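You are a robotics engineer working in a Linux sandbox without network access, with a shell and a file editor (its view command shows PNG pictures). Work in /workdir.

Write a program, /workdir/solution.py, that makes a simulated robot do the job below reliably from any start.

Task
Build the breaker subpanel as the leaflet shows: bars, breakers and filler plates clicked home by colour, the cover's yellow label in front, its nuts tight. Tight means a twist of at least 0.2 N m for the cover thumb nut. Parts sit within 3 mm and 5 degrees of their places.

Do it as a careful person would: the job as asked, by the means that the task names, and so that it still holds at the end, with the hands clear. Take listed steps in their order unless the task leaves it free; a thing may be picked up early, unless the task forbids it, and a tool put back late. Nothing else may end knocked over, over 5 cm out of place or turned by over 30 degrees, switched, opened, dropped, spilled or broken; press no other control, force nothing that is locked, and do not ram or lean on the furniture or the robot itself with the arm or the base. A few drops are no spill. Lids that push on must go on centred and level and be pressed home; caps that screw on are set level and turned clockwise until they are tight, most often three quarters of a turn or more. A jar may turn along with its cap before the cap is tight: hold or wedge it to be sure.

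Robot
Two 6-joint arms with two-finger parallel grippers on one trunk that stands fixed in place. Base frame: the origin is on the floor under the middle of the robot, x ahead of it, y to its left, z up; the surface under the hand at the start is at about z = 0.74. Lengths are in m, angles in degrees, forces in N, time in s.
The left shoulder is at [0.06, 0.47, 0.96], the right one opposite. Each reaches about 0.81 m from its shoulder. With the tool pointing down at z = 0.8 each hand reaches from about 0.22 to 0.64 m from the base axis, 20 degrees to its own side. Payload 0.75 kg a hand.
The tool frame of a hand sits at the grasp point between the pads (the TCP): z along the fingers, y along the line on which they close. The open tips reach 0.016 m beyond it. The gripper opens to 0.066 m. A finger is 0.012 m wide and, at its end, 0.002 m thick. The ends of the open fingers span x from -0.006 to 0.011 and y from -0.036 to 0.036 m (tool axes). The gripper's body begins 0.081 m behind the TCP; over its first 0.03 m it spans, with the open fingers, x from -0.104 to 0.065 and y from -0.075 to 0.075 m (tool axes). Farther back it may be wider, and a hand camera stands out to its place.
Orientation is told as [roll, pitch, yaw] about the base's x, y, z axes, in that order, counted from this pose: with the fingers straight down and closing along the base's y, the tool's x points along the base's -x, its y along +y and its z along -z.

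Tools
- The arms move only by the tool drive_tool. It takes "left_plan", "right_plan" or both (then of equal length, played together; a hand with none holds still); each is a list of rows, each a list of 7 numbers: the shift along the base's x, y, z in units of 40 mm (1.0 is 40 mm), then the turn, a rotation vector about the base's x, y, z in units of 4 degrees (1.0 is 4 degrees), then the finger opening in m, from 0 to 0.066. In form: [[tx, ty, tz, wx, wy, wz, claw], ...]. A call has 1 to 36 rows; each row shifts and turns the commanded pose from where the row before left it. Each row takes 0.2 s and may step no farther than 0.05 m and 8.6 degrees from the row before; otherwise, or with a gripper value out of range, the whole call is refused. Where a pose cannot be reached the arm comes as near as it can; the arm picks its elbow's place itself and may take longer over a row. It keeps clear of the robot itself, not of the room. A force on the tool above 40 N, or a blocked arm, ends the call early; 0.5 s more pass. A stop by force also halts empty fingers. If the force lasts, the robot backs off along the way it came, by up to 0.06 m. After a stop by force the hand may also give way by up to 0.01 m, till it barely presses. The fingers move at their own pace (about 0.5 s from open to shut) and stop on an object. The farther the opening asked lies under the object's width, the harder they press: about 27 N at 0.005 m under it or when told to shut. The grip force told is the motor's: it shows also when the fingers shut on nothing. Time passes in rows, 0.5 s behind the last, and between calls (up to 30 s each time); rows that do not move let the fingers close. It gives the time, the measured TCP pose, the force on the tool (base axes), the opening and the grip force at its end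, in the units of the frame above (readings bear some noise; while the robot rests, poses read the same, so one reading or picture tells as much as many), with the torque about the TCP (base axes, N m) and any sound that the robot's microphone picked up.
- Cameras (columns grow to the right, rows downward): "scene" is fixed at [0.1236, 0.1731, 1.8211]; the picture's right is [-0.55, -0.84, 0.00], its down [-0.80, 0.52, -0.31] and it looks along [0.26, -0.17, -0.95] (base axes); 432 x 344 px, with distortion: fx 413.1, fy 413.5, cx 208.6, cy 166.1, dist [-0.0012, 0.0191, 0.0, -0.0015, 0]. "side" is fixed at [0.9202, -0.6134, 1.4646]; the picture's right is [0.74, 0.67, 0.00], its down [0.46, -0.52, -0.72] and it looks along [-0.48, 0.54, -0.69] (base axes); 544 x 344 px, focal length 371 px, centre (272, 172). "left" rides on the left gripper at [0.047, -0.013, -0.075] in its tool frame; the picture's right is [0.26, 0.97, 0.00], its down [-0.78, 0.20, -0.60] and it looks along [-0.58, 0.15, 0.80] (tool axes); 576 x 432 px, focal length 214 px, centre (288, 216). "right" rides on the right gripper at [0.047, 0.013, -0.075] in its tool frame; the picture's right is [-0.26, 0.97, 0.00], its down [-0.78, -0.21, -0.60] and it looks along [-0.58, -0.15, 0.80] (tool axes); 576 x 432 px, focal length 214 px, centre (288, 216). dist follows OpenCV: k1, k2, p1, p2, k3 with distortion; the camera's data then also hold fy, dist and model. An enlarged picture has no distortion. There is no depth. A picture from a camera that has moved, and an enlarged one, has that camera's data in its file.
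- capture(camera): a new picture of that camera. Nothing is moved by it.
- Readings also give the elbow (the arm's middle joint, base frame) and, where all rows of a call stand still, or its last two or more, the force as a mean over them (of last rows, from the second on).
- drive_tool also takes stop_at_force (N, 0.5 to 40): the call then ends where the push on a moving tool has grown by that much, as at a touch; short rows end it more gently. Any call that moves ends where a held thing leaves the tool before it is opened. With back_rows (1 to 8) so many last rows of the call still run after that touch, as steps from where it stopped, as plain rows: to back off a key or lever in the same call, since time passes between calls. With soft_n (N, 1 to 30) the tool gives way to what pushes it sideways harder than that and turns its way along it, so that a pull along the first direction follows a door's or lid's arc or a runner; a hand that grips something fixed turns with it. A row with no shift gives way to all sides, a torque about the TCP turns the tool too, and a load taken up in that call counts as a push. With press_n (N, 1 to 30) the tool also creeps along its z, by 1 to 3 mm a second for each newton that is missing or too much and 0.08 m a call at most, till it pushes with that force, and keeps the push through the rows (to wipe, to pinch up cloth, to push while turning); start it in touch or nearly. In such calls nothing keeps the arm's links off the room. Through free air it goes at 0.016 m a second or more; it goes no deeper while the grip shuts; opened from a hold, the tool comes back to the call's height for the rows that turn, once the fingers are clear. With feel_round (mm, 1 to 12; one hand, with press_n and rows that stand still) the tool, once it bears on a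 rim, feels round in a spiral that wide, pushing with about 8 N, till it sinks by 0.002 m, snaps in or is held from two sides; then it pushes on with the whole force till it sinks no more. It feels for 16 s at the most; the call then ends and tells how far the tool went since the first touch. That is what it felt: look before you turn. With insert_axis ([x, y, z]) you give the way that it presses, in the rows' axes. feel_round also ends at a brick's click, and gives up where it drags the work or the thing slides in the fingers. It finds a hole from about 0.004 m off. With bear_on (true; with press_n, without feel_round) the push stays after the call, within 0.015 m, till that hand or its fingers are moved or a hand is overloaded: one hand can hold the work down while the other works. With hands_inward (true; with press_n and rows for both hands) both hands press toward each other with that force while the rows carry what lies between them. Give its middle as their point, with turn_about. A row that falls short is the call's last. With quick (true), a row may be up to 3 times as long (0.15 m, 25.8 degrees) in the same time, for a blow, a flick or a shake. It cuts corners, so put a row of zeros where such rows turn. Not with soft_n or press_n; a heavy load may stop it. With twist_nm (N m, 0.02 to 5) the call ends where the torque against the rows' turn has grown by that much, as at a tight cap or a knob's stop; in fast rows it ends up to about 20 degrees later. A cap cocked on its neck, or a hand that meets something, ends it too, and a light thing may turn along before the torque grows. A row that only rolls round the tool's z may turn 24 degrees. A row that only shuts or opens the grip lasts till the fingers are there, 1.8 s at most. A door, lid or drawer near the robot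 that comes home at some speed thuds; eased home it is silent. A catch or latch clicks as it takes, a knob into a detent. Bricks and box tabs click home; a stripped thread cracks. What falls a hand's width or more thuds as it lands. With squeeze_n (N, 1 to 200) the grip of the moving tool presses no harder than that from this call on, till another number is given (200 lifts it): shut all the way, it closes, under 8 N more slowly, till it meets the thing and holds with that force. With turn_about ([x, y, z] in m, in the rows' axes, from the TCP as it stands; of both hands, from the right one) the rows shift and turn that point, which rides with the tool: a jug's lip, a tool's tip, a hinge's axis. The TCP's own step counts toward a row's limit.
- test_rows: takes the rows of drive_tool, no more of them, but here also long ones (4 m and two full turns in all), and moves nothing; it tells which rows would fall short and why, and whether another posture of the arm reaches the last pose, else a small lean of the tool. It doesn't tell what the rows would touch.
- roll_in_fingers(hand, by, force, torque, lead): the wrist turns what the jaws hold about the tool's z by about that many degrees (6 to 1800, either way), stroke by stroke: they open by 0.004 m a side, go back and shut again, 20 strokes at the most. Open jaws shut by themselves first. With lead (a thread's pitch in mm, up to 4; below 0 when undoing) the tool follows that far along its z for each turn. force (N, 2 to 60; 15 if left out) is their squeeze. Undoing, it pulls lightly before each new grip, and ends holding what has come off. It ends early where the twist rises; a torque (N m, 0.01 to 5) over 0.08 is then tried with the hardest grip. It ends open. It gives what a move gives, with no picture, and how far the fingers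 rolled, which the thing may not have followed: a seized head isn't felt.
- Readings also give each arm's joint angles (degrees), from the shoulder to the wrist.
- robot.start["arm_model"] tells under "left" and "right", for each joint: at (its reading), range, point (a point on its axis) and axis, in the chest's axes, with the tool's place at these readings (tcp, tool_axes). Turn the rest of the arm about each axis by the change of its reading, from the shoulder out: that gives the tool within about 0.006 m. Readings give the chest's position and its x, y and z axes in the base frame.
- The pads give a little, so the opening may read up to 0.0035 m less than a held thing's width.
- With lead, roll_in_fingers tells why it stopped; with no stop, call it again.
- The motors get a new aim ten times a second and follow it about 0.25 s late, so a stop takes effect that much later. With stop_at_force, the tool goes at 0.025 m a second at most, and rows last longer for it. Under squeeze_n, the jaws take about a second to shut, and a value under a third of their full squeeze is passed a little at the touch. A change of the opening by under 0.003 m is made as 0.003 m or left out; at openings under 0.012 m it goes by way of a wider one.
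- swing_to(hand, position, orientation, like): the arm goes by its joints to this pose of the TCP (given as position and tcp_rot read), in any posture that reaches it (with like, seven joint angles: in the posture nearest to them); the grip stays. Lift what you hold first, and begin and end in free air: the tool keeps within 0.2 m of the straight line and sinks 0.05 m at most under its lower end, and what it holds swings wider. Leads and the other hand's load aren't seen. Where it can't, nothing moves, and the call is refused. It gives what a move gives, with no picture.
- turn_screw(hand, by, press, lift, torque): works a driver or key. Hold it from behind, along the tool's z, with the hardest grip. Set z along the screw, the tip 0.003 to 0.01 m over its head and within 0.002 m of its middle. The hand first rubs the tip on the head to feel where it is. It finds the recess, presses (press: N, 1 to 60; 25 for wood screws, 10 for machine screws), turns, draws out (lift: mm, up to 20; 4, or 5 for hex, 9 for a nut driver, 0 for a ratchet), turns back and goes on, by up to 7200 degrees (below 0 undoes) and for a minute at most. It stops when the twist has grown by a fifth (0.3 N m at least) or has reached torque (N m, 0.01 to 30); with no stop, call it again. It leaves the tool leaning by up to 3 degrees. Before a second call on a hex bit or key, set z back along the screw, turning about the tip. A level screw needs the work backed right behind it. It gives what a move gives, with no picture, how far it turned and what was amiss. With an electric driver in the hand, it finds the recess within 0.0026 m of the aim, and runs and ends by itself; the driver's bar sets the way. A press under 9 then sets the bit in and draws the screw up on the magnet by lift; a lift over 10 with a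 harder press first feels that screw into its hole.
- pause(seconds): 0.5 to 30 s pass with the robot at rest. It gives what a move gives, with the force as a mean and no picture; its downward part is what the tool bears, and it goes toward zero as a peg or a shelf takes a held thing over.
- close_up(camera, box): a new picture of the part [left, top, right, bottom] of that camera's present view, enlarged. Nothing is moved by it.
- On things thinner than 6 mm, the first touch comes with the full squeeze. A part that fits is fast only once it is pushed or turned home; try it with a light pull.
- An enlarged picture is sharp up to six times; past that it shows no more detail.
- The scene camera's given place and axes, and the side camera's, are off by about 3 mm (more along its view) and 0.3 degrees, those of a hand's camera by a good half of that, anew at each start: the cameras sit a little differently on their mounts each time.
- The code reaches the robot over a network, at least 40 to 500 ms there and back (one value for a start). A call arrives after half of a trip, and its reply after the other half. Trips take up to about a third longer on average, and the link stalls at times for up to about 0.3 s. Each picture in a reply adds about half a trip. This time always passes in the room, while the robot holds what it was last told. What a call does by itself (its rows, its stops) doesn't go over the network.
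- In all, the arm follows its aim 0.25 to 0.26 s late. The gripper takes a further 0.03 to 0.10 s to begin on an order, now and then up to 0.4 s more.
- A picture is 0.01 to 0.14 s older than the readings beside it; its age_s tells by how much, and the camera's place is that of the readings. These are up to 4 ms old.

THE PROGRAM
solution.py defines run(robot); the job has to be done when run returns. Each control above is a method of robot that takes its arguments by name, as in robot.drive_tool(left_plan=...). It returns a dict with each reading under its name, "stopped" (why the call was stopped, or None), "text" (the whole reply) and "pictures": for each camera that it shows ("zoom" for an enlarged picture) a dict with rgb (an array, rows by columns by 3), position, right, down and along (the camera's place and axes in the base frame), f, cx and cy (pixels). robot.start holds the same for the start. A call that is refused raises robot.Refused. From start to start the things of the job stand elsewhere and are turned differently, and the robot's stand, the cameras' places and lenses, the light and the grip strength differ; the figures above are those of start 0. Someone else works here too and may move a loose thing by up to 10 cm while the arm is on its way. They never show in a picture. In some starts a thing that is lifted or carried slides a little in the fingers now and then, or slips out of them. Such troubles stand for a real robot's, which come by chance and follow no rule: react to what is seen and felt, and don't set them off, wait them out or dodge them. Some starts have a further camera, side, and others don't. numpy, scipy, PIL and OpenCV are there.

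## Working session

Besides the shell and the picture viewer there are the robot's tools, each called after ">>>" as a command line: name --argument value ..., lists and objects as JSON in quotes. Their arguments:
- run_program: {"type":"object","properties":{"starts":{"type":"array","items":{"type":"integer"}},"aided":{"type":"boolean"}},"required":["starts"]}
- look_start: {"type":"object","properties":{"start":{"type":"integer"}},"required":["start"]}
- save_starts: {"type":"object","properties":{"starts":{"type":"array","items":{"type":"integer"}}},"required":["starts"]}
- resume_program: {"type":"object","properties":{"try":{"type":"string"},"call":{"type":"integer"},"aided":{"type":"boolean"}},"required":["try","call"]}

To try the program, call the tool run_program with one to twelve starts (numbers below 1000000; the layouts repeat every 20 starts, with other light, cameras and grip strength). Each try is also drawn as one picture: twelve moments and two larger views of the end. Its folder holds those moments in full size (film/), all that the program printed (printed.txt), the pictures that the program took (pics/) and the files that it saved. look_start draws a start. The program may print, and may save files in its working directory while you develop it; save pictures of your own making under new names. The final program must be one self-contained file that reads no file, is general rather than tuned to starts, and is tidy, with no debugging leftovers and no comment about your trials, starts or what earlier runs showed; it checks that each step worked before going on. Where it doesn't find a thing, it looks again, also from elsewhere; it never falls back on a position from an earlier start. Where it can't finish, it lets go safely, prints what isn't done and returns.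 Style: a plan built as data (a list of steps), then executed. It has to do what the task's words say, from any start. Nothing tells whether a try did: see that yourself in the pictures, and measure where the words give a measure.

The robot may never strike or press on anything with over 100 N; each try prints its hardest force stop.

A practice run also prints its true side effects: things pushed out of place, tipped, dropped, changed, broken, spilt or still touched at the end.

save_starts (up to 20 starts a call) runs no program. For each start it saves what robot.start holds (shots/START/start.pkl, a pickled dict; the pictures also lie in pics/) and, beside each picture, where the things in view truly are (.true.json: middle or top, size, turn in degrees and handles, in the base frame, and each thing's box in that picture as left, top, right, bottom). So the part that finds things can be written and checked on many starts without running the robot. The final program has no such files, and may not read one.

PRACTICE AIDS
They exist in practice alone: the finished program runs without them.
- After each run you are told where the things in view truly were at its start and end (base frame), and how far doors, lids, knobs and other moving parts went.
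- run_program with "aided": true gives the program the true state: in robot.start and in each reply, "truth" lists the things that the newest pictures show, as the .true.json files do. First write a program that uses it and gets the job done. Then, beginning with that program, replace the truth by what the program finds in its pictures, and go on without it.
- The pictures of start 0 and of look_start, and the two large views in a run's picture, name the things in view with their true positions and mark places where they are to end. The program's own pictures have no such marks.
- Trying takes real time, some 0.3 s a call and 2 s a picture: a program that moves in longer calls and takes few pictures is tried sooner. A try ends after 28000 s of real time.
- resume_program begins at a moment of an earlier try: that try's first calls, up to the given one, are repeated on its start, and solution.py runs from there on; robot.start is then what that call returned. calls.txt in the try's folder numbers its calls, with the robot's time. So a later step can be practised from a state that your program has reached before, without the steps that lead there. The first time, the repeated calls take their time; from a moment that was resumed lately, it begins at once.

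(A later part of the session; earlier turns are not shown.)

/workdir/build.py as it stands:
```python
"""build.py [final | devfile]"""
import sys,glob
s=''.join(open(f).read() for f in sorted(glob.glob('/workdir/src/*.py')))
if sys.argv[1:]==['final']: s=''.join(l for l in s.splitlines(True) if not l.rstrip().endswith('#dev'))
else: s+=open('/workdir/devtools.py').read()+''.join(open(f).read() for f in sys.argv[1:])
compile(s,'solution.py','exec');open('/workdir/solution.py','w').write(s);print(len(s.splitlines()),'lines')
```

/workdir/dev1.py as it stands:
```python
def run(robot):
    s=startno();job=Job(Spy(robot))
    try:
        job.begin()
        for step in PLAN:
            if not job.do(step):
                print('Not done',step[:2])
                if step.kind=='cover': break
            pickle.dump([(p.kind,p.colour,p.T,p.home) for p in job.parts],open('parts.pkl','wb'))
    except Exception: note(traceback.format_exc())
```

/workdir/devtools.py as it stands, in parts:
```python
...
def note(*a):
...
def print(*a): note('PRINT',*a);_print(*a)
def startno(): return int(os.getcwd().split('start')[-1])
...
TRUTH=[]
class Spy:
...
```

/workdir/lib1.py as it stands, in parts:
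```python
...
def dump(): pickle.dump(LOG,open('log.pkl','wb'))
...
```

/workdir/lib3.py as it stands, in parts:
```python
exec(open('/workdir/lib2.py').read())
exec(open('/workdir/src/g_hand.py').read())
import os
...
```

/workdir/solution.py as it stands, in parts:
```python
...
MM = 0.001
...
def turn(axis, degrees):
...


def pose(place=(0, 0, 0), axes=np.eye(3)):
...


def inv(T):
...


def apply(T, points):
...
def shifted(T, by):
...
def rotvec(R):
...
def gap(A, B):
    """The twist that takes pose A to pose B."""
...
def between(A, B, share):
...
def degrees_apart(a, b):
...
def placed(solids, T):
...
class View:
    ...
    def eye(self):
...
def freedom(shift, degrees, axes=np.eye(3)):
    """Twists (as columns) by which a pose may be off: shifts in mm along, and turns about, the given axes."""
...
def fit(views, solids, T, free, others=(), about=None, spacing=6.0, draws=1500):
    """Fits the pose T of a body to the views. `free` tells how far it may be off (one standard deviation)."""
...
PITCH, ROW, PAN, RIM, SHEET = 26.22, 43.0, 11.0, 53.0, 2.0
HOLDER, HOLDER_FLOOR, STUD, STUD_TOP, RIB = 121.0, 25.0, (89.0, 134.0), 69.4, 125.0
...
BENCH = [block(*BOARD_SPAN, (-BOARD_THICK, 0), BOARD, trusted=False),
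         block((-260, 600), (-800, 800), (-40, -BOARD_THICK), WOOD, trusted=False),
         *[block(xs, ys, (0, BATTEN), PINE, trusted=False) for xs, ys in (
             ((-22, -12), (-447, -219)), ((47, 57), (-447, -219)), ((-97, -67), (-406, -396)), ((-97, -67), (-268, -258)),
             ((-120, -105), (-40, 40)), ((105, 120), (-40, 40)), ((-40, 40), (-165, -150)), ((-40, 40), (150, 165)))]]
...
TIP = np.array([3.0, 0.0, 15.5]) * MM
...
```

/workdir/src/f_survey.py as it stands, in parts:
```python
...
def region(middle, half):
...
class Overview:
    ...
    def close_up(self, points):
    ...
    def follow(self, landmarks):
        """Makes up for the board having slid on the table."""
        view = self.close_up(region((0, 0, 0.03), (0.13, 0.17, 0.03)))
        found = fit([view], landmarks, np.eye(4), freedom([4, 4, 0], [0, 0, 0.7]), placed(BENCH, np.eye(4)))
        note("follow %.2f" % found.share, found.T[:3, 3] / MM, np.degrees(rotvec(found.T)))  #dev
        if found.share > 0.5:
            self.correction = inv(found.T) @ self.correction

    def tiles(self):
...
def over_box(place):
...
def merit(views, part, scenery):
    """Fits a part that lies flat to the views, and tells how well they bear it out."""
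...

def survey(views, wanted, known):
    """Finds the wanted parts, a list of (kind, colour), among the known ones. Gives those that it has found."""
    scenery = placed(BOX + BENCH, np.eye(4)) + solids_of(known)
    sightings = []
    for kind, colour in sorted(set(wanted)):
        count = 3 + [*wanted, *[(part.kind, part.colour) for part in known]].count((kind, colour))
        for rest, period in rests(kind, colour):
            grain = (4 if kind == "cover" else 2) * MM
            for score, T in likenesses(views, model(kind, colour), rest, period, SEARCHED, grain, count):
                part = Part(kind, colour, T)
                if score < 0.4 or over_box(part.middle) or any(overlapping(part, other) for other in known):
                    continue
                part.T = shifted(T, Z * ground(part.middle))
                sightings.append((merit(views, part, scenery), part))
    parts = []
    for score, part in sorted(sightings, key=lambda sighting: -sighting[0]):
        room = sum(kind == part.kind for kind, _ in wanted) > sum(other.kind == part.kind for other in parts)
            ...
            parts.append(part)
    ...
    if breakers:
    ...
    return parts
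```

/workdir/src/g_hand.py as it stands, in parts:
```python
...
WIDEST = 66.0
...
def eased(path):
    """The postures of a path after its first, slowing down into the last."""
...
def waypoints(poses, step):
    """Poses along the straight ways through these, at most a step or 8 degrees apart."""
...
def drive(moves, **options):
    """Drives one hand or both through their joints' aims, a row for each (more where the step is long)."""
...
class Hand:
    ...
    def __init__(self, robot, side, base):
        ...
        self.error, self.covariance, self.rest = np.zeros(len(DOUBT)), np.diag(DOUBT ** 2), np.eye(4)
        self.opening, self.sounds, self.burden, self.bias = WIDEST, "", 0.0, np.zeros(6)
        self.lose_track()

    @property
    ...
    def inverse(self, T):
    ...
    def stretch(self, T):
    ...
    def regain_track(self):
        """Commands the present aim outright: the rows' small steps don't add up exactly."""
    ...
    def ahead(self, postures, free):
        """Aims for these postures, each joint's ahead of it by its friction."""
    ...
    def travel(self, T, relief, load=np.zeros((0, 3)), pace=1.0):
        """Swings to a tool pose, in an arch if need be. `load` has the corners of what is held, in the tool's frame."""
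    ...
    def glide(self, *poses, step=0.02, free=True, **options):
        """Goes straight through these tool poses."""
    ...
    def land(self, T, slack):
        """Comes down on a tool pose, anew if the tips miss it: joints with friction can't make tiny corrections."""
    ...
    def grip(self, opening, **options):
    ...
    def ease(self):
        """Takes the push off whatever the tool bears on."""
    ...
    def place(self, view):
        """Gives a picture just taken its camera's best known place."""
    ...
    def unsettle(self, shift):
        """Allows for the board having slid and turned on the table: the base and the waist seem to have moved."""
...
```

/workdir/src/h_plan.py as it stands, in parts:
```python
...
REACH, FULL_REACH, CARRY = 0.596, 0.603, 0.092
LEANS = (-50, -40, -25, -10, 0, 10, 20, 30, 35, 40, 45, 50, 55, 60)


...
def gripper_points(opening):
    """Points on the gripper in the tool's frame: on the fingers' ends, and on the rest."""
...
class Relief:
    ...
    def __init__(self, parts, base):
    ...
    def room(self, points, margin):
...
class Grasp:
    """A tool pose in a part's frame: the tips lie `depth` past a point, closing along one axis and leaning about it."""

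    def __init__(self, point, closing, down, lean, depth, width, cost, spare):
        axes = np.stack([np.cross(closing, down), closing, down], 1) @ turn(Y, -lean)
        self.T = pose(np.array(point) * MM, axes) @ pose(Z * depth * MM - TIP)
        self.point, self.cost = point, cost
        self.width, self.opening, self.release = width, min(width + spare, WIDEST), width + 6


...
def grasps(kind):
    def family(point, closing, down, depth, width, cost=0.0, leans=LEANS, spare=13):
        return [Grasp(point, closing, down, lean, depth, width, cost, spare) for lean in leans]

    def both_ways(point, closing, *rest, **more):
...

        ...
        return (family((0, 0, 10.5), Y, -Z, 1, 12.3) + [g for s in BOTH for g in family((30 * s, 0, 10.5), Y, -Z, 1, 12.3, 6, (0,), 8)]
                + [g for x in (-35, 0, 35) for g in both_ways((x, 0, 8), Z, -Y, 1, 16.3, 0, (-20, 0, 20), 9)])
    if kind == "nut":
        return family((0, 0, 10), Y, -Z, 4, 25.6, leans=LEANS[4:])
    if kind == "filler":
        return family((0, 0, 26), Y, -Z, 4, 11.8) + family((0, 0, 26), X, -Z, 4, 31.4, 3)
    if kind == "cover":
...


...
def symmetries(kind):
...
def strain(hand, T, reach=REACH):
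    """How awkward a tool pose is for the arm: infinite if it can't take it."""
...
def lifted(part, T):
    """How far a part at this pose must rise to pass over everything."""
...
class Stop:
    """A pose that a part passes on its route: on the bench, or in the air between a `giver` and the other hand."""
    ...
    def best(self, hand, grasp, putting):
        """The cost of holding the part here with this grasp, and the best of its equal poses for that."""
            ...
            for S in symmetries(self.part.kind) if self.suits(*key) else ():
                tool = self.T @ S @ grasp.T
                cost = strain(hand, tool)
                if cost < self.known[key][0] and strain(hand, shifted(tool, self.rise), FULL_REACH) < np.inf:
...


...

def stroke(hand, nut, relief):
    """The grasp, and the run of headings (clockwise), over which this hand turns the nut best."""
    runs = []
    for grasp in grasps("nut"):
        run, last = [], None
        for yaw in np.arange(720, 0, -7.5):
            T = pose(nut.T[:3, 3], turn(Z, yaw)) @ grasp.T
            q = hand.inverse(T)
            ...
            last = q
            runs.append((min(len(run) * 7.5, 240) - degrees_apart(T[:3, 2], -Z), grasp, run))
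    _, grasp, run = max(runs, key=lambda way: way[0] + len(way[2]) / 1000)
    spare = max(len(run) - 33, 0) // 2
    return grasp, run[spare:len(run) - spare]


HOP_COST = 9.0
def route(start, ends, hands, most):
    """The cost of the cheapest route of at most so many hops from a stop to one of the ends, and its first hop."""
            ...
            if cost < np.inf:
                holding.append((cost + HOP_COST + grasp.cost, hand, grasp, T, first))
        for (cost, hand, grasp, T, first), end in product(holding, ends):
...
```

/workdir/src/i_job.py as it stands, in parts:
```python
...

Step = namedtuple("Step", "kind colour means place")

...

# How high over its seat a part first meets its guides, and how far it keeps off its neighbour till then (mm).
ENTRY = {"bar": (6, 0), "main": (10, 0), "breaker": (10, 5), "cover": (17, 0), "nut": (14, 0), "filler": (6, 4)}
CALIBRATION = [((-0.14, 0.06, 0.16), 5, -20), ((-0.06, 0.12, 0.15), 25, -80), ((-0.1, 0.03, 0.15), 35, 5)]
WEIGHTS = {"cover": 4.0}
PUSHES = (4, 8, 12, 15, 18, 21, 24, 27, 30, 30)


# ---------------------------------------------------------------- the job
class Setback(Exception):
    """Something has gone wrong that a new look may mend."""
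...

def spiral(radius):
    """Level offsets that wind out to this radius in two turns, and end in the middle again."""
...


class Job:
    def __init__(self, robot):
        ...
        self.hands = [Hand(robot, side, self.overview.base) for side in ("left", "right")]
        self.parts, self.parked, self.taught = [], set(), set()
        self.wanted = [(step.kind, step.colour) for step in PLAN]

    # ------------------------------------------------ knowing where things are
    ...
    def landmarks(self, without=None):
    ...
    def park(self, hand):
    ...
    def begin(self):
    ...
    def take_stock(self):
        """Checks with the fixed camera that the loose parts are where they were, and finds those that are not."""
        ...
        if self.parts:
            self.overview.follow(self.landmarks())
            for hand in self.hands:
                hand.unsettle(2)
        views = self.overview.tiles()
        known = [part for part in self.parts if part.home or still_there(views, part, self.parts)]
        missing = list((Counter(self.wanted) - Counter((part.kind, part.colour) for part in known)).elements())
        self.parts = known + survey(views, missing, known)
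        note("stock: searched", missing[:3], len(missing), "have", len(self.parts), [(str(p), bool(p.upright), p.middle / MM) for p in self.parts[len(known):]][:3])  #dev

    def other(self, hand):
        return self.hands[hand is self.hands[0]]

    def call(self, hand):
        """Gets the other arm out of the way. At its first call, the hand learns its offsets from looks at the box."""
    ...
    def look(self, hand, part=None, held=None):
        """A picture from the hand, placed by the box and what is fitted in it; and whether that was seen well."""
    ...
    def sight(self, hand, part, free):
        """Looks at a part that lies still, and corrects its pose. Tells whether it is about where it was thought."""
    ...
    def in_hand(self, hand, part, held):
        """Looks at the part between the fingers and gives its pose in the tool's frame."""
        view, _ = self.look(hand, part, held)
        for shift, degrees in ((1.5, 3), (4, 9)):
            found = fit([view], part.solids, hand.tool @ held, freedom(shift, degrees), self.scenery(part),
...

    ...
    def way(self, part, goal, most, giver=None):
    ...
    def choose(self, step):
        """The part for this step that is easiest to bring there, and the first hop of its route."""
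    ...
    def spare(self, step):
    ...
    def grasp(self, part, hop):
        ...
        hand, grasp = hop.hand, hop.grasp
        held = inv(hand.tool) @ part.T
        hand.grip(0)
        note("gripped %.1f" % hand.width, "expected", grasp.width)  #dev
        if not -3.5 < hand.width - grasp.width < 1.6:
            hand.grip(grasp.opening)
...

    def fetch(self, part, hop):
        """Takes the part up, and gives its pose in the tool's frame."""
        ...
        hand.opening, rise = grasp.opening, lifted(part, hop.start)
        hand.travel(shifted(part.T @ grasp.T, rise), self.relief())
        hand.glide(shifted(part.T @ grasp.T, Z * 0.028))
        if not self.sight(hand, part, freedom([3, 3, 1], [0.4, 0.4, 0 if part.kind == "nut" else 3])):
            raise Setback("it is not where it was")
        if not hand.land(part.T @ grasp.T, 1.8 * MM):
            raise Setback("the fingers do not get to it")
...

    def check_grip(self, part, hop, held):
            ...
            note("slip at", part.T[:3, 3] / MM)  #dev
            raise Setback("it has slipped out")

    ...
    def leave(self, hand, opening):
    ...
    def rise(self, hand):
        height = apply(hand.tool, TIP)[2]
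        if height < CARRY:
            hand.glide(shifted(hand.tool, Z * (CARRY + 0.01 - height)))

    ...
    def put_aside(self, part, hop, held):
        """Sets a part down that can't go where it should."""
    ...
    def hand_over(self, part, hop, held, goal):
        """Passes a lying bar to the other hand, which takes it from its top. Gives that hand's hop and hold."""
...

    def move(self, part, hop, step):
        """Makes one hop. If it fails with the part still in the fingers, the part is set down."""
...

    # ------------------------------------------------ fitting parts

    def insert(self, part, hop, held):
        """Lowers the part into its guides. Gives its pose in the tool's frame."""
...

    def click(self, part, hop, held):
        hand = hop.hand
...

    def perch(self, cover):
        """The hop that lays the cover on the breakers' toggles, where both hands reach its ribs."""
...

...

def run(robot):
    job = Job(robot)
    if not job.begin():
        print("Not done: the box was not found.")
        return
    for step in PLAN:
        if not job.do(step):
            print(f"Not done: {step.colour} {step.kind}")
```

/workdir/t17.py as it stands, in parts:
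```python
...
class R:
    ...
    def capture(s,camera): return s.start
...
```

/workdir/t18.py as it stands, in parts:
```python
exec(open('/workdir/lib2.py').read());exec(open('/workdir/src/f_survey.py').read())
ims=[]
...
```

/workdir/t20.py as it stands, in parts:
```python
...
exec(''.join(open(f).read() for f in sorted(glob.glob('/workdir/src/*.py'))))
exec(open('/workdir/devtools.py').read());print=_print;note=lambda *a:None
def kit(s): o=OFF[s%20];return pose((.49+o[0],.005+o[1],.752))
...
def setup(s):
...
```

```bash
cd /workdir && cp -r src src_023 && python3 - <<'E'
import re
def sub(f,a,b,n=1):
    s=open(f).read();assert s.count(a)>=1,(f,a);assert n==0 or s.count(a)==n,(f,a,s.count(a));open(f,'w').write(s.replace(a,b))
J='src/i_job.py'
s=open(J).read()
a=s.index('Step = namedtuple');b=s.index('# How high over its seat')
s=s[:a]+'''Step = namedtuple("Step", "action kind colour place")


def seat(x, y, z):
    return pose(np.array([x, y, z]) * MM)


PLAN = [
    Step("click", "bar", "white", seat(0, HOLDER, HOLDER_FLOOR + 1)),
    Step("click", "bar", "green", seat(0, -HOLDER, HOLDER_FLOOR + 1)),
    Step("click", "main", "yellow", seat(ROW, 2.5 * PITCH, PAN + 1)),
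    *[Step("click", "breaker", colour, seat(ROW, (1 - k) * PITCH, PAN + 1))
      for k, colour in enumerate(["red", "red", "green", "blue"])],
    *[Step("click", "breaker", colour, seat(-ROW, (3 - k) * PITCH, PAN + 1))
      for k, colour in enumerate(["blue", "red", "blue", "green", "red", "blue"])],
    Step("lay", "cover", "steel", seat(0, 0, RIM)),
    *[Step(action, "nut", "silver", seat(i * STUD[0], j * STUD[1], RIM + SHEET))
      for i in BOTH for j in BOTH for action in ("start", "tighten")],
    *[Step("click", "filler", "orange", seat(i * ROW, -3 * PITCH, RIM + SHEET - 5)) for i in (1, -1)],
]

'''+s[b:]
s=s.replace('"nut": (14, 0)','"nut": (14.5, 0)')
s=s.replace('''PUSHES = (4, 8, 12, 15, 18, 21, 24, 27, 30, 30)
''','''PUSHES = (4, 8, 12, 15, 18, 21, 24, 27, 30, 30)
THREAD, THREAD_TURNS, BEARING_TWIST = 0.8, 6, 0.15
''')
s=s.replace('''        self.parts, self.parked, self.taught = [], set(), set()
        self.wanted = [(step.kind, step.colour) for step in PLAN]
''','''        self.parts, self.refuted, self.parked, self.taught = [], [], set(), set()
        self.wanted = [(step.kind, step.colour) for step in PLAN if step.action != "tighten"]
''')
s=s.replace('''            self.overview.follow(self.landmarks())
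            for hand in self.hands:
                hand.unsettle(2)
''','''            slid = self.overview.follow(self.landmarks())
            for hand in self.hands:
                hand.unsettle(max(slid / MM, 1))
            if slid > 3 * MM:
                self.taught.clear()
''')
s=s.replace("survey(views, missing, known)","survey(views, missing, known, self.refuted)")
s=s.replace('''        note("stock: searched",''','''        keep_stock(self, views, known, missing)  #dev
        note("stock: searched",''')
s=s.replace('''    def other(self, hand):''','''    def lose(self, part, reason):
        """Forgets a part that is not where it was thought to be, and gives the setback."""
        self.parts.remove(part)
        self.refuted.append(part)
        return Setback(reason)

    def other(self, hand):''')
s=s.replace('''        view, _ = self.look(hand, part, held)
        for shift''','''        view, placed_well = self.look(hand, part, held)
        if over_box(part.middle) and not placed_well:
            hand.unsettle(8)
            view, placed_well = self.look(hand, part, held)
            if not placed_well:
                raise Setback("the box is not where it was")
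        for shift''')
s=s.replace('''        held = inv(hand.tool) @ part.T
        hand.grip(0)
        note("gripped''','''        held = inv(grasp.T) @ grasp.taking @ inv(hand.tool) @ part.T
        hand.grip(0)
        note("gripped''')
s=s.replace("if not -3.5 < hand.width - grasp.width < 1.6:","if not -3.5 < hand.width - grasp.width < 1.6 + grasp.tilt / 10:")
s=s.replace('''        hand.travel(shifted(part.T @ grasp.T, rise), self.relief())
        hand.glide(shifted(part.T @ grasp.T, Z * 0.028))
        if not self.sight(hand, part, freedom([3, 3, 1], [0.4, 0.4, 0 if part.kind == "nut" else 3])):
            raise Setback("it is not where it was")
        if not hand.land(part.T @ grasp.T, 1.8 * MM):''','''        hand.travel(shifted(part.T @ grasp.taking, rise), self.relief())
        hand.glide(shifted(part.T @ grasp.taking, Z * 0.028))
        if not self.sight(hand, part, resting(part)):
            raise self.lose(part, "it is not where it was")
        if not hand.land(part.T @ grasp.taking, 1.8 * MM):''')
s=s.replace('''            raise Setback("it has slipped out")''','''            raise self.lose(part, "it has slipped out")''')
s=s.replace('''        if not self.sight(hand, part, freedom([3, 3, 1], [0.4, 0.4, 0 if part.kind == "nut" else 3])):
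            raise Setback("it does not stand as it was put")''','''        if not self.sight(hand, part, resting(part)):
            raise Setback("it does not stand as it was put")''')
s=s.replace('''def spiral(radius):''','''def resting(part):
    """How far the pose of a part at rest may be off."""
    return freedom([3, 3, 1], [0.4, 0.4, 0 if part.kind == "nut" else 3])


def spiral(radius):''')
a=s.index('    def move(self, part, hop, step)');b=s.index('    # ------------------------------------------------ fitting parts')
s=s[:a]+'''    def move(self, part, hop, goal, finish=None):
        """Makes one hop towards the goal. If it fails with the part still in the fingers, the part is set down."""
        hop.hand.shunned[hop.grasp] += 3
        held = self.fetch(part, hop)
        try:
            if hop.stop.giver:
                hop, held = self.hand_over(part, hop, held, goal)
            (finish if hop.stop.T is goal else self.set_down)(part, hop, held)
        except Setback:
            if hop.hand.opening == 0 and hop.hand.width > hop.grasp.width - 4:
                self.put_aside(part, hop, held)
            raise
        hop.hand.shunned[hop.grasp] = 0
        self.rise(hop.hand)

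'''+s[b:]
s=s.replace("    def click(self, part, hop, held):","    def press_home(self, part, hop, held):")
a=s.index('    def perch(self, cover)')
s=s[:a]+'''    def set_on_stud(self, part, hop, held):
        self.insert(part, hop, held)
        if part.T[2, 3] - hop.end[2, 3] < 2.5 * MM:
            raise Setback("it has missed its stud")
        self.leave(hop.hand, hop.grasp.release)
        part.T = shifted(hop.end, Z * THREAD * THREAD_TURNS * MM)
        if not self.sight(hop.hand, part, freedom(2, [2, 2, 0])):
            raise self.lose(part, "it has not stayed on its stud")
        note("RESULT", part, gap(hop.end, part.T)[:3] / MM, np.degrees(gap(hop.end, part.T)[3:]))  #dev
        part.home, part.T = True, shifted(hop.end, Z * THREAD * THREAD_TURNS * MM)

    def perch(self, cover):
        """The hop that lays the cover on the breakers' toggles, where both hands reach its ribs."""
        relief = self.relief(cover)
        ends = [Stop(cover, seat(-33, y, PAN + 69.4), relief, -y / 20) for y in (0, -15, -30, -40, -48)]
        hop = route(Stop(cover, cover.T, relief), ends, self.hands, 1)[1]
        if hop is None:
            raise Setback("no hand gets to it")
        note("\\nHOP cover", hop.hand.side, "lean %.0f" % degrees_apart(hop.grasp.T[:3, 2], -Z), hop.end[:3, 3] / MM, hop.hand.reading["clock"])  #dev
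        return hop

    def take_ribs(self, cover, goal):
        """Brings both hands down astride the cover's ribs. Gives each one's pose in the cover's frame."""
        holds = {}
        for hand, side in zip(self.hands, (1, -1)):
            if hand not in self.taught:
                self.call(hand)
            options = [seat(0, side * RIB, 0) @ grasp.T for grasp in grasps("rib")]
            holds[hand] = min(options, key=lambda T: strain(hand, shifted(cover.T @ T, Z * 0.03)) + strain(hand, goal @ T))
        for hand, hold in holds.items():
            self.parked.discard(hand)
            hand.opening = 28
            hand.travel(shifted(cover.T @ hold, Z * 0.03), self.relief())
            if not self.sight(hand, cover, freedom(2, [1.5, 1.5, 1])):
                raise self.lose(cover, "it is not where it was")
        for hand, hold in holds.items():
            if not hand.land(cover.T @ hold, 2 * MM):
                raise Setback("the fingers do not get to it")
        return holds

    def carry(self, cover, held, *poses, step=0.006):
        """Both hands carry the cover through these poses. Gives the height at which its higher end then is."""
        path = waypoints([cover.T, *poses], step)
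        drive({hand: hand.ahead(eased([hand.inverse(T @ inv(held[hand])) for T in path]), False) for hand in held})
        note("carried", [gap(poses[-1], hand.tool @ held[hand])[:3] / MM for hand in held], [hand.width for hand in held])  #dev
        if min(hand.width for hand in held) < 8:
            cover.T = between(*[hand.tool @ held[hand] for hand in held], 0.5)
            raise self.lose(cover, "it has slipped out")
        cover.T = poses[-1]
        return max(apply(hand.tool @ held[hand], Y * side * RIB * MM)[2] for hand, side in zip(held, (1, -1)))

    def lower_cover(self, cover, goal):
        """Both hands take the cover by its ribs and lower it over the studs and the breakers."""
        holds = self.take_ribs(cover, goal)
        held = {hand: inv(hand.tool) @ cover.T for hand in holds}
        above, low, seated = shifted(goal, Z * 0.036), shifted(goal, -Z * 3 * MM), goal[2, 3] + 5 * MM
        for hand in holds:
            hand.grip(0)
            hand.burden, held[hand][1, 3] = WEIGHTS["cover"] / 2, inv(holds[hand])[1, 3]
        try:
            for attempt in range(3):
                self.carry(cover, held, shifted(cover.T, Z * (above[2, 3] - cover.T[2, 3])), above)
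                for hand in held:
                    held[hand] = self.in_hand(hand, cover, held[hand])
                cover.T = above
                if (self.carry(cover, held, low, step=0.004) < seated
                        or self.carry(cover, held, *[shifted(low, offset) for offset in spiral(4 * MM)]) < seated):
                    break
            cover.T = between(*[hand.tool @ held[hand] for hand in held], 0.5)
        finally:
            for hand in held:
                hand.burden = 0.0
                hand.ease()
                hand.grip(28)
        seen = []
        for hand in held:
            hand.glide(shifted(hand.tool, Z * 0.04))
            seen.append(self.sight(hand, cover, freedom(2, 1)))
            note("RESULT", cover, gap(goal, cover.T)[:3] / MM, np.degrees(gap(goal, cover.T)[3:]))  #dev
        if any(seen) and np.abs(apply(cover.T, cover.corners) - apply(goal, cover.corners)).max() < 5 * MM:
            cover.home, cover.T = True, goal

    def come_to_nut(self, hand, nut, goal, grasp, yaw):
        """Looks how high the nut sits on its stud, and brings the open fingers down round it."""
        hand.opening = grasp.width + 9
        hand.travel(shifted(turned(nut, yaw) @ grasp.T, Z * 0.028), self.relief())
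        self.sight(hand, nut, freedom([0.7, 0.7, 1.5], 0))
        note("nut at", gap(goal, nut.T)[:3] / MM)  #dev
        nut.T = shifted(goal, Z * np.clip(nut.T[2, 3] - goal[2, 3], 0, THREAD * THREAD_TURNS * MM))
        if not hand.land(turned(nut, yaw) @ grasp.T, 1.8 * MM):
            raise Setback("the fingers do not get to it")

    def wind(self, hand, nut, grasp, yaws, twist):
        """Turns the nut through these headings, and goes back open. Tells whether the twist has ended that early."""
        path = [turned(nut, yaw) @ grasp.T for yaw in yaws]
        hand.regain_track()
        hand.grip(0)
        gripped = hand.width > grasp.width - 3.5
        done = gripped and hand.glide(*path[1:], free=False, twist_nm=twist)
        stop = hand.reading["stopped"]
        note("wind", twist, done, (apply(hand.tool, TIP) - apply(path[-1], TIP)) / MM, "w %.1f" % hand.width, hand.reading[hand.side + "_wrist_torque"][2], hand.reading["clock"])  #dev
        hand.grip(grasp.width + 9)
        if done:
            hand.glide(*path[-2::-1], free=False)
        elif not gripped or "torque" not in stop:
            raise Setback("the fingers have lost it")
        return not done

    # ------------------------------------------------ the plan's actions: each tells whether its step is done

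    def click(self, step):
        part, hop = self.choose(step)
        self.move(part, hop, step.place, self.press_home)
        return part.home

    def start(self, step):
        part, hop = self.choose(step)
        self.move(part, hop, step.place, self.set_on_stud)
        return part.home

    def lay(self, step):
        cover = self.spare(step)[0]
        if not over_box(cover.middle):
            self.move(cover, self.perch(cover), step.place)
        self.lower_cover(cover, step.place)
        return cover.home

    def tighten(self, step):
        """Runs the nut down till it bears, then pulls it up till the fingers slip, which takes about 0.3 N m."""
        goal = step.place
        nut = min(self.parts, key=lambda part: np.linalg.norm(part.T[:3, 3] - goal[:3, 3]))
        _, hand, grasp, yaws = max((stroke(hand, nut, self.relief(nut)) for hand in self.hands), key=lambda way: way[0])
        note("\\nSTROKE", hand.side, yaws[0] - yaws[-1], "lean %.0f" % degrees_apart(grasp.T[:3, 2], -Z))  #dev
        self.call(hand)
        self.come_to_nut(hand, nut, goal, grasp, yaws[0])
        turns = (yaws[0] - yaws[-1]) / 360
        for _ in range(int(1.3 * THREAD_TURNS / turns) + 1):
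            if self.wind(hand, nut, grasp, yaws, BEARING_TWIST):
                break
            nut.T = shifted(nut.T, -Z * min(turns * THREAD * MM, nut.T[2, 3] - goal[2, 3]))
        else:
            raise Setback("it does not come to bear")
        self.rise(hand)
        yaws = yaws[max(len(yaws) // 2 - 3, 0):][:7]
        self.come_to_nut(hand, nut, goal, grasp, yaws[0])
        down = nut.T[2, 3] - goal[2, 3] < 2.5 * MM
        for _ in range(2):
            if self.wind(hand, nut, grasp, yaws, 3 * BEARING_TWIST):
                break
        self.rise(hand)
        self.sight(hand, copy(nut), freedom(1, 0))  #dev
        return down

    def do(self, step):
        """Gets a step done, hop by hop, with a new look after each setback. Tells whether it is done."""
        for attempt in range(14):
            try:
                if getattr(self, step.action)(step):
                    return True
            except Setback as setback:
                print(f"{step.colour} {step.kind}: {setback}; looking again")
                for hand in self.hands:
                    hand.burden = 0.0
                    self.rise(hand)
                self.take_stock()
        return False


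def run(robot):
    job = Job(robot)
    steps = list(PLAN)
    if job.begin():
        while steps and job.do(steps[0]):
            del steps[0]
    for hand in job.hands:
        job.park(hand)
    for step in steps:
        print(f"Not done: {step.action} the {step.colour} {step.kind}")
'''
s=s.replace('''        if height < CARRY:
            hand.glide(shifted(hand.tool, Z * (CARRY + 0.01 - height)))''','''        if height < CARRY:
            hand.glide(shifted(hand.tool, Z * (CARRY + 0.01 - height)))''')
open(J,'w').write(s)

P='src/h_plan.py'
sub(P,'''    def __init__(self, point, closing, down, lean, depth, width, cost, spare):
        axes = np.stack([np.cross(closing, down), closing, down], 1) @ turn(Y, -lean)
        self.T = pose(np.array(point) * MM, axes) @ pose(Z * depth * MM - TIP)
        self.point, self.cost = point, cost
''','''    def __init__(self, point, closing, down, lean, depth, width, cost, spare, tilt=0):
        self.T, self.taking = [pose(np.array(point) * MM, np.stack([np.cross(closing, down), closing, down], 1)
                                    @ turn(X, angle) @ turn(Y, -lean)) @ pose(Z * depth * MM - TIP) for angle in (0, tilt)]
        self.point, self.cost, self.tilt = point, cost + abs(tilt), abs(tilt)
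''')
sub(P,'''closing along one axis and leaning about it."""
''','''closing along one axis and leaning about it.

    Next to a wall the hand may take the part with a sideways `tilt`; the part then turns square to the pads.
    """
''')
sub(P,'''    def family(point, closing, down, depth, width, cost=0.0, leans=LEANS, spare=13):
        return [Grasp(point, closing, down, lean, depth, width, cost, spare) for lean in leans]
''','''    def family(point, closing, down, depth, width, cost=0.0, leans=LEANS, spare=13, tilts=(0,)):
        return [Grasp(point, closing, down, lean, depth, width, cost, spare, tilt) for lean in leans for tilt in tilts]
''')
sub(P,'''                + [g for x in (-35, 0, 35) for g in both_ways((x, 0, 8), Z, -Y, 1, 16.3, 0, (-20, 0, 20), 9)])''',
'''                + [g for x in (-35, 0, 35) for g in both_ways((x, 0, 8), Z, -Y, 1, 16.3, 0, (-20, 0, 20), 9)]
                + family((0, 0, 10.5), Y, -Z, 1, 12.3, 0, (-20, 0, 20), 8, TILTS)
                + both_ways((0, 0, 8), Z, -Y, 1, 16.3, 0, (-20, 0, 20), 8, TILTS))''')
sub(P,'''LEANS = (-50, -40, -25, -10, 0, 10, 20, 30, 35, 40, 45, 50, 55, 60)
''','''LEANS, TILTS = (-50, -40, -25, -10, 0, 10, 20, 30, 35, 40, 45, 50, 55, 60), (-20, -12, 12, 20)
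''')
sub(P,"tool = self.T @ S @ grasp.T\n","tool = self.T @ S @ (grasp.T if putting else grasp.taking)\n")
sub(P,"cost + HOP_COST + grasp.cost, hand","cost + HOP_COST + grasp.cost + hand.shunned[grasp], hand")
sub(P,'''def stroke(hand, nut, relief):
    """The grasp, and the run of headings (clockwise), over which this hand turns the nut best."""''','''def turned(nut, yaw):
    return pose(nut.T[:3, 3], turn(Z, yaw))


def stroke(hand, nut, relief):
    """How well this hand turns the nut, with the grasp and the run of headings (clockwise) that serve best."""''')
sub(P,"T = pose(nut.T[:3, 3], turn(Z, yaw)) @ grasp.T","T = turned(nut, yaw) @ grasp.T")
sub(P,"    _, grasp, run = max(runs","    worth, grasp, run = max(runs")
sub(P,"    return grasp, run[spare:len(run) - spare]","    return worth if run else -np.inf, hand, grasp, run[spare:len(run) - spare]")
sub('src/g_hand.py','''self.bias = WIDEST, "", 0.0, np.zeros(6)
''','''self.bias = WIDEST, "", 0.0, np.zeros(6)
        self.shunned = Counter()
''')
S='src/f_survey.py'
sub(S,'''        """Makes up for the board having slid on the table."""
        view = self.close_up(region((0, 0, 0.03), (0.13, 0.17, 0.03)))
        found = fit([view], landmarks, np.eye(4), freedom([4, 4, 0], [0, 0, 0.7]), placed(BENCH, np.eye(4)))
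        note("follow %.2f" % found.share, found.T[:3, 3] / MM, np.degrees(rotvec(found.T)))  #dev
        if found.share > 0.5:
            self.correction = inv(found.T) @ self.correction
''','''        """Makes up for the board having slid on the table, and tells how far that was."""
        view = self.close_up(region((0, 0, 0.03), (0.13, 0.17, 0.03)))
        for shift in (3, 12):
            found = fit([view], landmarks, np.eye(4), freedom([shift, shift, 0], [0, 0, shift / 5]), placed(BENCH, np.eye(4)))
            note("follow %.2f" % found.share, found.T[:3, 3] / MM, np.degrees(rotvec(found.T)))  #dev
            if found.share > 0.5:
                self.correction = inv(found.T) @ self.correction
                return np.linalg.norm(found.T[:3, 3]) + 0.2 * np.linalg.norm(rotvec(found.T))
        return 0.0
''')
sub(S,'''def survey(views, wanted, known):
    """Finds the wanted parts, a list of (kind, colour), among the known ones. Gives those that it has found."""''',
'''def survey(views, wanted, known, refuted=()):
    """Finds the wanted parts, a list of (kind, colour), among the known ones. Refuted sightings count for less."""''')
sub(S,'''                sightings.append((merit(views, part, scenery), part))''','''                doubt = sum(other.kind == kind and np.linalg.norm(other.middle - part.middle) < 0.008 for other in refuted)
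                sightings.append((merit(views, part, scenery) - 0.1 * doubt, part))''')
open('devtools.py','a').write('''
STOCKS=[]
def keep_stock(job,views,known,missing):
    os.makedirs('stock',exist_ok=True);r=job.overview.robot
    T=list(TRUTH);side=None
    if STOCKS and 'side' in r.start['pictures']: side=r.capture(camera='side')['pictures']['side']
    if STOCKS: r.capture(camera='scene');T=list(TRUTH)
    f=lambda ps:[(p.kind,p.colour,p.T,p.home) for p in ps]
    pickle.dump(dict(views=[dict(rgb=v.rgb,f=v.f,centre=v.centre,frame=v.frame) for v in views],side=side,base=job.overview.base,known=f(known),missing=missing,parts=f(job.parts),refuted=f(job.refuted),truth=T),open('stock/%02d.pkl'%len(STOCKS),'wb'))
    note('[stock %d t %.0f]'%(len(STOCKS),job.hands[0].reading['clock']));STOCKS.append(1)
''')
open('dev1.py','w').write('''def run(robot):
    s=startno();job=Job(Spy(robot));t0=time.process_time()
    try:
        job.begin();fails=0
        for step in PLAN:
            if step.action=='tighten' and not ok: continue
            ok=job.do(step)
            if not ok:
                print('Not done',step[:3]);fails+=1
                if step.kind=='cover' or fails>1: break
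            pickle.dump([(p.kind,p.colour,p.T,p.home) for p in job.parts],open('parts.pkl','wb'))
        for hand in job.hands: job.park(hand)
    except Exception: print(traceback.format_exc())
    note('END cpu %.0f'%(time.process_time()-t0))
''')
E
python3 build.py dev1.py && cat t20.py && python3 -m pyflakes solution.py 2>/dev/null | head
```

```text
1902 lines
"""offline planner test: t20.py N... (one arg = verbose)"""
import sys,glob,pickle,time
exec(''.join(open(f).read() for f in sorted(glob.glob('/workdir/src/*.py'))))
exec(open('/workdir/devtools.py').read());print=_print;note=lambda *a:None
def kit(s): o=OFF[s%20];return pose((.49+o[0],.005+o[1],.752))
class R: pass
def desc(h,T):
    t=T@h.grasp.T;q=np.degrees(h.hand.inverse(t));return '(%4d,%4d) ln%2d s%.3f q%4d%4d%5d'%(*(T[:2,3]*1000),degrees_apart(t[:3,2],-Z),h.hand.stretch(t),*q[3:])
def setup(s):
    r=R();r.start=pickle.load(open(f'shots/{s%20}/start.pkl','rb'));job=Job(r);job.overview.base=inv(kit(s))
    for h in job.hands: h.base=job.overview.base
    job.parts=[Part(*p) for p in pickle.load(open(f'v/parts{s}.pkl','rb'))];return job
if __name__=='__main__':
  for s in map(int,sys.argv[1:]):
    job=setup(s);n=0;T0=time.time()
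    for step in PLAN:
        for k in range(5):
            t0=time.time()
            if step.kind=="cover": p=job.spare(step)[0];h=job.perch(p);print(s,"cover",h.end[:3,3],desc(h,h.start),desc(h,h.end));p.T=step.place;p.home=True;break
            try: p,h=job.choose(step)
            except Setback as e:
                p=[p for p in job.parts if not p.home and (p.kind,p.colour)==step[:2]][0];print(s,'NO WAY',p,step.place[:2,3]*1000);p.T=step.place;p.home=True;break
            n+=1
            if len(sys.argv)==2 or (step.kind=='filler' and step.place[0,3]>0) or (p.kind=='bar' and not p.upright) or h.hand.stretch(h.end@h.grasp.T)>.58: print(s,'%-14s'%p,'UL'[not p.upright],h.hand.side[0],'w%d'%h.grasp.width,desc(h,h.start),'->',desc(h,h.end),'%.1fs'%(time.time()-t0))
            p.T=h.end
            if h.stop.giver:
                c,h=job.way(p,step.place,3,h.hand);print(s,"   over",h.hand.side,desc(h,h.start),"->",desc(h,h.end));p.T=h.end
            if h.stop.T is step.place:
                p.home=True;p.T=step.place
                if p.kind=='nut': g,y=stroke(h.hand,p,job.relief(p));print(s,'   nut',p.T[:2,3]*1000,h.hand.side,'stroke',y[0]-y[-1],'lean %.0f'%degrees_apart(g.T[:3,2],-Z))
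                break
    print(s,'hops',n,'%.0fs'%(time.time()-T0))
```

```bash
cd /workdir && python3 - <<'E'
def sub(f,a,b,n=1):
    s=open(f).read();assert s.count(a)==n,(f,a,s.count(a));open(f,'w').write(s.replace(a,b))
P='src/h_plan.py'
sub(P,"    runs = []\n    for grasp in grasps(\"nut\"):","    runs = [(-np.inf, None, [])]\n    for grasp in grasps(\"nut\"):")
sub(P,"            runs.append((min(len(run) * 7.5, 240) - degrees_apart(T[:3, 2], -Z), grasp, run))","            if len(run) > 2:\n                runs.append((min(len(run) * 7.5, 240) - degrees_apart(T[:3, 2], -Z), grasp, run))")
sub(P,"return worth if run else -np.inf, hand","return worth, hand")
sub('t20.py',"    for step in PLAN:\n","    for step in PLAN:\n        if step.action=='tighten': continue\n")
sub('t20.py',"==step[:2]","==step[1:3]")
sub('t20.py',"g,y=stroke(h.hand,p,job.relief(p));print(s,'   nut',p.T[:2,3]*1000,h.hand.side,","_,hh,g,y=max((stroke(x,p,job.relief(p)) for x in job.hands),key=lambda w:w[0]);print(s,'   nut',p.T[:2,3]*1000,h.hand.side,hh.side,")
E
(python3 t20.py 1 5 > /tmp/a.txt 2>&1 &) ; python3 t20.py 2 18 2>&1 | cut -c1-150; sleep 15; cat /tmp/a.txt | cut -c1-150 | grep -v breaker
```

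```text
2 blue breaker   U l w12 (  69, 185) ln50 s0.449 q  88  22   70 -> (  43, -52) ln50 s0.589 q  49  52  104 4.9s
2 cover [-0.0 -0.0  0.1] (  -4,-319) ln39 s0.481 q  51  54   64 ( -33, -40) ln39 s0.567 q  39  52  108
2    nut [ -89.0 -134.0] right right stroke 240.0 lean 0
2    nut [-89.0 134.0] left left stroke 247.5 lean 0
2    nut [  89.0 -134.0] right right stroke 82.5 lean 45
2    nut [ 89.0 134.0] left left stroke 127.5 lean 35
2 orange filler  U r w31 (-174,-392) ln50 s0.429 q -33  79  -26 -> (  43, -78) ln50 s0.594 q  50  61   99 3.5s
2 hops 22 20s
18 white bar      L r w16 (-158, 125) ln19 s0.509 q   7  37  -18 -> (-170, -80) ln48 s0.288 q  88  34  -54 1.7s
18    over left (-170, -80) ln45 s0.496 q -35  20  125 -> (   0, 121) ln 9 s0.560 q   7  64  -47
18 cover [-0.0  0.0  0.1] (  -5,-319) ln10 s0.431 q  13  45  -90 ( -33,   0) ln 9 s0.563 q   7  69  -47
18    nut [ -89.0 -134.0] right right stroke 247.5 lean 0
18    nut [-89.0 134.0] right left stroke 247.5 lean 0
18    nut [  89.0 -134.0] right right stroke 165.0 lean 10
18    nut [ 89.0 134.0] left left stroke 120.0 lean 40
18 orange filler  U r w11 (-174,-445) ln10 s0.224 q   3  17   -8 -> (  43, -78) ln 9 s0.565 q  -6  68   40 0.1s
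18 hops 25 31s
```

```bash
cd /workdir && sleep 20; cat /tmp/a.txt | cut -c1-150 | grep -v breaker; python3 build.py dev1.py
```

```text
1903 lines
```

```bash
cd /workdir && sleep 5; cat /tmp/a.txt | cut -c1-150 | grep -v breaker; pgrep -a python; timeout 300 python3 t20.py 1 5 | cut -c1-150 | grep -v breaker
```

```text
1 white bar      L l w16 (-160,  95) ln 0 s0.554 q   0  67   46 -> (-170, -80) ln45 s0.507 q -14  18  108 2.6s
1    over right (-170, -80) ln45 s0.539 q  45  81  -11 -> (-175,  39) ln 9 s0.590 q  -4  69 -151
1 cover [-0.0 -0.0  0.1] (  -5,-319) ln39 s0.527 q  45  63   67 ( -33, -48) ln39 s0.576 q  40  59  103
1    nut [ -89.0 -134.0] right right stroke 240.0 lean 0
1    nut [-89.0 134.0] left left stroke 247.5 lean 0
1    nut [  89.0 -134.0] right right stroke 67.5 lean 45
1    nut [ 89.0 134.0] left left stroke 75.0 lean 45
1 NO WAY orange filler [ 43.0 -78.7]
1 hops 25 46s
5 white bar      L l w16 (-180, 104) ln 0 s0.547 q   0  65  -11 -> (-170, -80) ln45 s0.532 q -13  23  -72 2.6s
5    over right (-170, -80) ln45 s0.435 q  52  63  -26 -> (-190, -40) ln 0 s0.484 q   0  54  -66
5 green bar      L l w16 (-148, -32) ln19 s0.534 q  -1  41    4 -> (-170, -80) ln48 s0.541 q  47  35 -138 2.2s
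5    over right (-170, -80) ln45 s0.398 q  60  51  -33 -> (   0,-121) ln 9 s0.541 q  -6  59   37
5 cover [-0.0  0.0  0.1] (  -4,-320) ln29 s0.475 q  37  55 -112 ( -33,   0) ln29 s0.554 q  28  56  -67
5    nut [ -89.0 -134.0] right right stroke 247.5 lean 0
5    nut [-89.0 134.0] right left stroke 247.5 lean 0
5    nut [  89.0 -134.0] right right stroke 127.5 lean 40
5    nut [ 89.0 134.0] left left stroke 82.5 lean 40
5 orange filler  U r w31 (-175,-392) ln39 s0.350 q -40  60  -31 -> (  43, -78) ln39 s0.564 q  42  61   93 0.1s
5 hops 29 50s
1 white bar      L l w16 (-160,  95) ln 0 s0.554 q   0  67   46 -> (-170, -80) ln45 s0.507 q -14  18  108 2.4s
1    over right (-170, -80) ln45 s0.539 q  45  81  -11 -> (-175,  39) ln 9 s0.590 q  -4  69 -151
1 cover [-0.0 -0.0  0.1] (  -5,-319) ln39 s0.527 q  45  63   67 ( -33, -48) ln39 s0.576 q  40  59  103
1    nut [ -89.0 -134.0] right right stroke 240.0 lean 0
1    nut [-89.0 134.0] left left stroke 247.5 lean 0
1    nut [  89.0 -134.0] right right stroke 67.5 lean 45
1    nut [ 89.0 134.0] left left stroke 75.0 lean 45
1 NO WAY orange filler [ 43.0 -78.7]
1 hops 25 46s
5 white bar      L l w16 (-180, 104) ln 0 s0.547 q   0  65  -11 -> (-170, -80) ln45 s0.532 q -13  23  -72 2.7s
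5    over right (-170, -80) ln45 s0.435 q  52  63  -26 -> (-190, -40) ln 0 s0.484 q   0  54  -66
5 green bar      L l w16 (-148, -32) ln19 s0.534 q  -1  41    4 -> (-170, -80) ln48 s0.541 q  47  35 -138 2.1s
5    over right (-170, -80) ln45 s0.398 q  60  51  -33 -> (   0,-121) ln 9 s0.541 q  -6  59   37
5 cover [-0.0  0.0  0.1] (  -4,-320) ln29 s0.475 q  37  55 -112 ( -33,   0) ln29 s0.554 q  28  56  -67
5    nut [ -89.0 -134.0] right right stroke 247.5 lean 0
5    nut [-89.0 134.0] right left stroke 247.5 lean 0
5    nut [  89.0 -134.0] right right stroke 127.5 lean 40
5    nut [ 89.0 134.0] left left stroke 82.5 lean 40
5 orange filler  U r w31 (-175,-392) ln39 s0.350 q -40  60  -31 -> (  43, -78) ln39 s0.564 q  42  61   93 0.1s
5 hops 29 49s
```

```bash
cd /workdir && cat > t27.py <<'E'
import sys
exec(open('t20.py').read().split("if __name__")[0])
job=setup(int(sys.argv[1]))
for step in PLAN[:-2]:
    if step.action=='tighten': continue
    p=job.spare(step)[0];p.T=step.place;p.home=True
step=PLAN[-2];p=job.spare(step)[0];rel=job.relief(p)
for h in job.hands:
  for g in grasps('filler'):
    for S in symmetries('filler'):
        T=step.place@S@g.T
        if h.stretch(T)<.61:
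            e,r=[apply(T,q) for q in gripper_points(g.release)]
            print(h.side,g.width,'lean %.0f'%degrees_apart(T[:3,2],-Z),'s %.3f up %.3f'%(h.stretch(T),h.stretch(shifted(T,lifted(p,step.place)))),'strain %.1f'%strain(h,T),'room %.1f %.1f'%(rel.room(e,0)/MM,rel.room(r,1)/MM),np.degrees(h.inverse(T)))
E
python3 t27.py 1; grep -h "HOP orange" runs/022_start1/log.txt | head -4
```

```text
right 11.8 lean 50 s 0.570 up 0.571 strain 4.8 room -0.4 18.4 [  44.1   59.0   51.0  -52.0   42.6 -104.8]
right 11.8 lean 40 s 0.589 up 0.593 strain 6.6 room -0.2 33.8 [  42.3   62.7   38.2  -33.2   52.3 -123.3]
right 11.8 lean 35 s 0.604 up 0.609 strain inf room -0.0 29.2 [ 41.1  70.9  19.0 -24.7  64.5  46.7]
right 11.8 lean 40 s 0.593 up 0.596 strain 7.0 room -0.2 24.0 [ 42.0  63.9  35.1 -32.3  53.8  55.1]
right 11.8 lean 45 s 0.582 up 0.585 strain 5.4 room -0.3 19.2 [ 43.0  60.9  43.4 -40.9  47.4  63.7]
right 11.8 lean 50 s 0.573 up 0.575 strain 4.8 room -0.4 10.2 [ 43.8  59.3  49.4 -50.8  43.2  73.5]
right 11.8 lean 55 s 0.564 up 0.565 strain 4.9 room -0.4 1.2 [ 44.6  58.5  53.8 -61.8  40.8  84.2]
right 11.8 lean 60 s 0.558 up 0.558 strain 5.5 room -0.4 -7.7 [ 45.4  58.5  57.2 -73.1  40.1  95.2]
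HOP orange filler U cost 23 right w 11.8 lean 40 40 [-177.3 -450.3    0.0] [ 43.0 -78.7  51.0] t 2077.2
HOP orange filler U cost 23 right w 11.8 lean 40 40 [-176.5 -395.1    0.0] [ 43.0 -78.7  51.0] t 2191.3
```

```bash
cd /workdir && sed -i 's/RIM + SHEET - 5))/RIM + SHEET - 4))/' src/i_job.py && sed -i 's/family((0, 0, 26), Y, -Z, 4, 11.8)/family((0, 0, 26.3), Y, -Z, 4, 11.8)/' src/h_plan.py && python3 t27.py 1 | head -3; timeout 300 python3 t20.py 1 | grep "filler\|hops\|NO"; python3 build.py dev1.py
```

```text
right 11.8 lean 50 s 0.570 up 0.571 strain 4.8 room 0.9 19.7 [  44.1   58.8   51.0  -51.9   42.7 -105.0]
right 11.8 lean 40 s 0.589 up 0.593 strain 6.6 room 1.1 35.1 [  42.3   62.6   38.1  -33.1   52.4 -123.4]
right 11.8 lean 35 s 0.605 up 0.609 strain inf room 1.3 30.5 [ 41.1  70.9  18.7 -24.6  64.8  46.6]
1 orange filler  U r w11 (-174,-447) ln39 s0.494 q   2  91    2 -> (  43, -78) ln39 s0.589 q -33  52 -123 0.1s
1 orange filler  U r w11 (-174,-392) ln25 s0.455 q   4  73    8 -> ( -43, -78) ln24 s0.563 q -20  57 -126 0.1s
1 hops 26 40s
1903 lines
```

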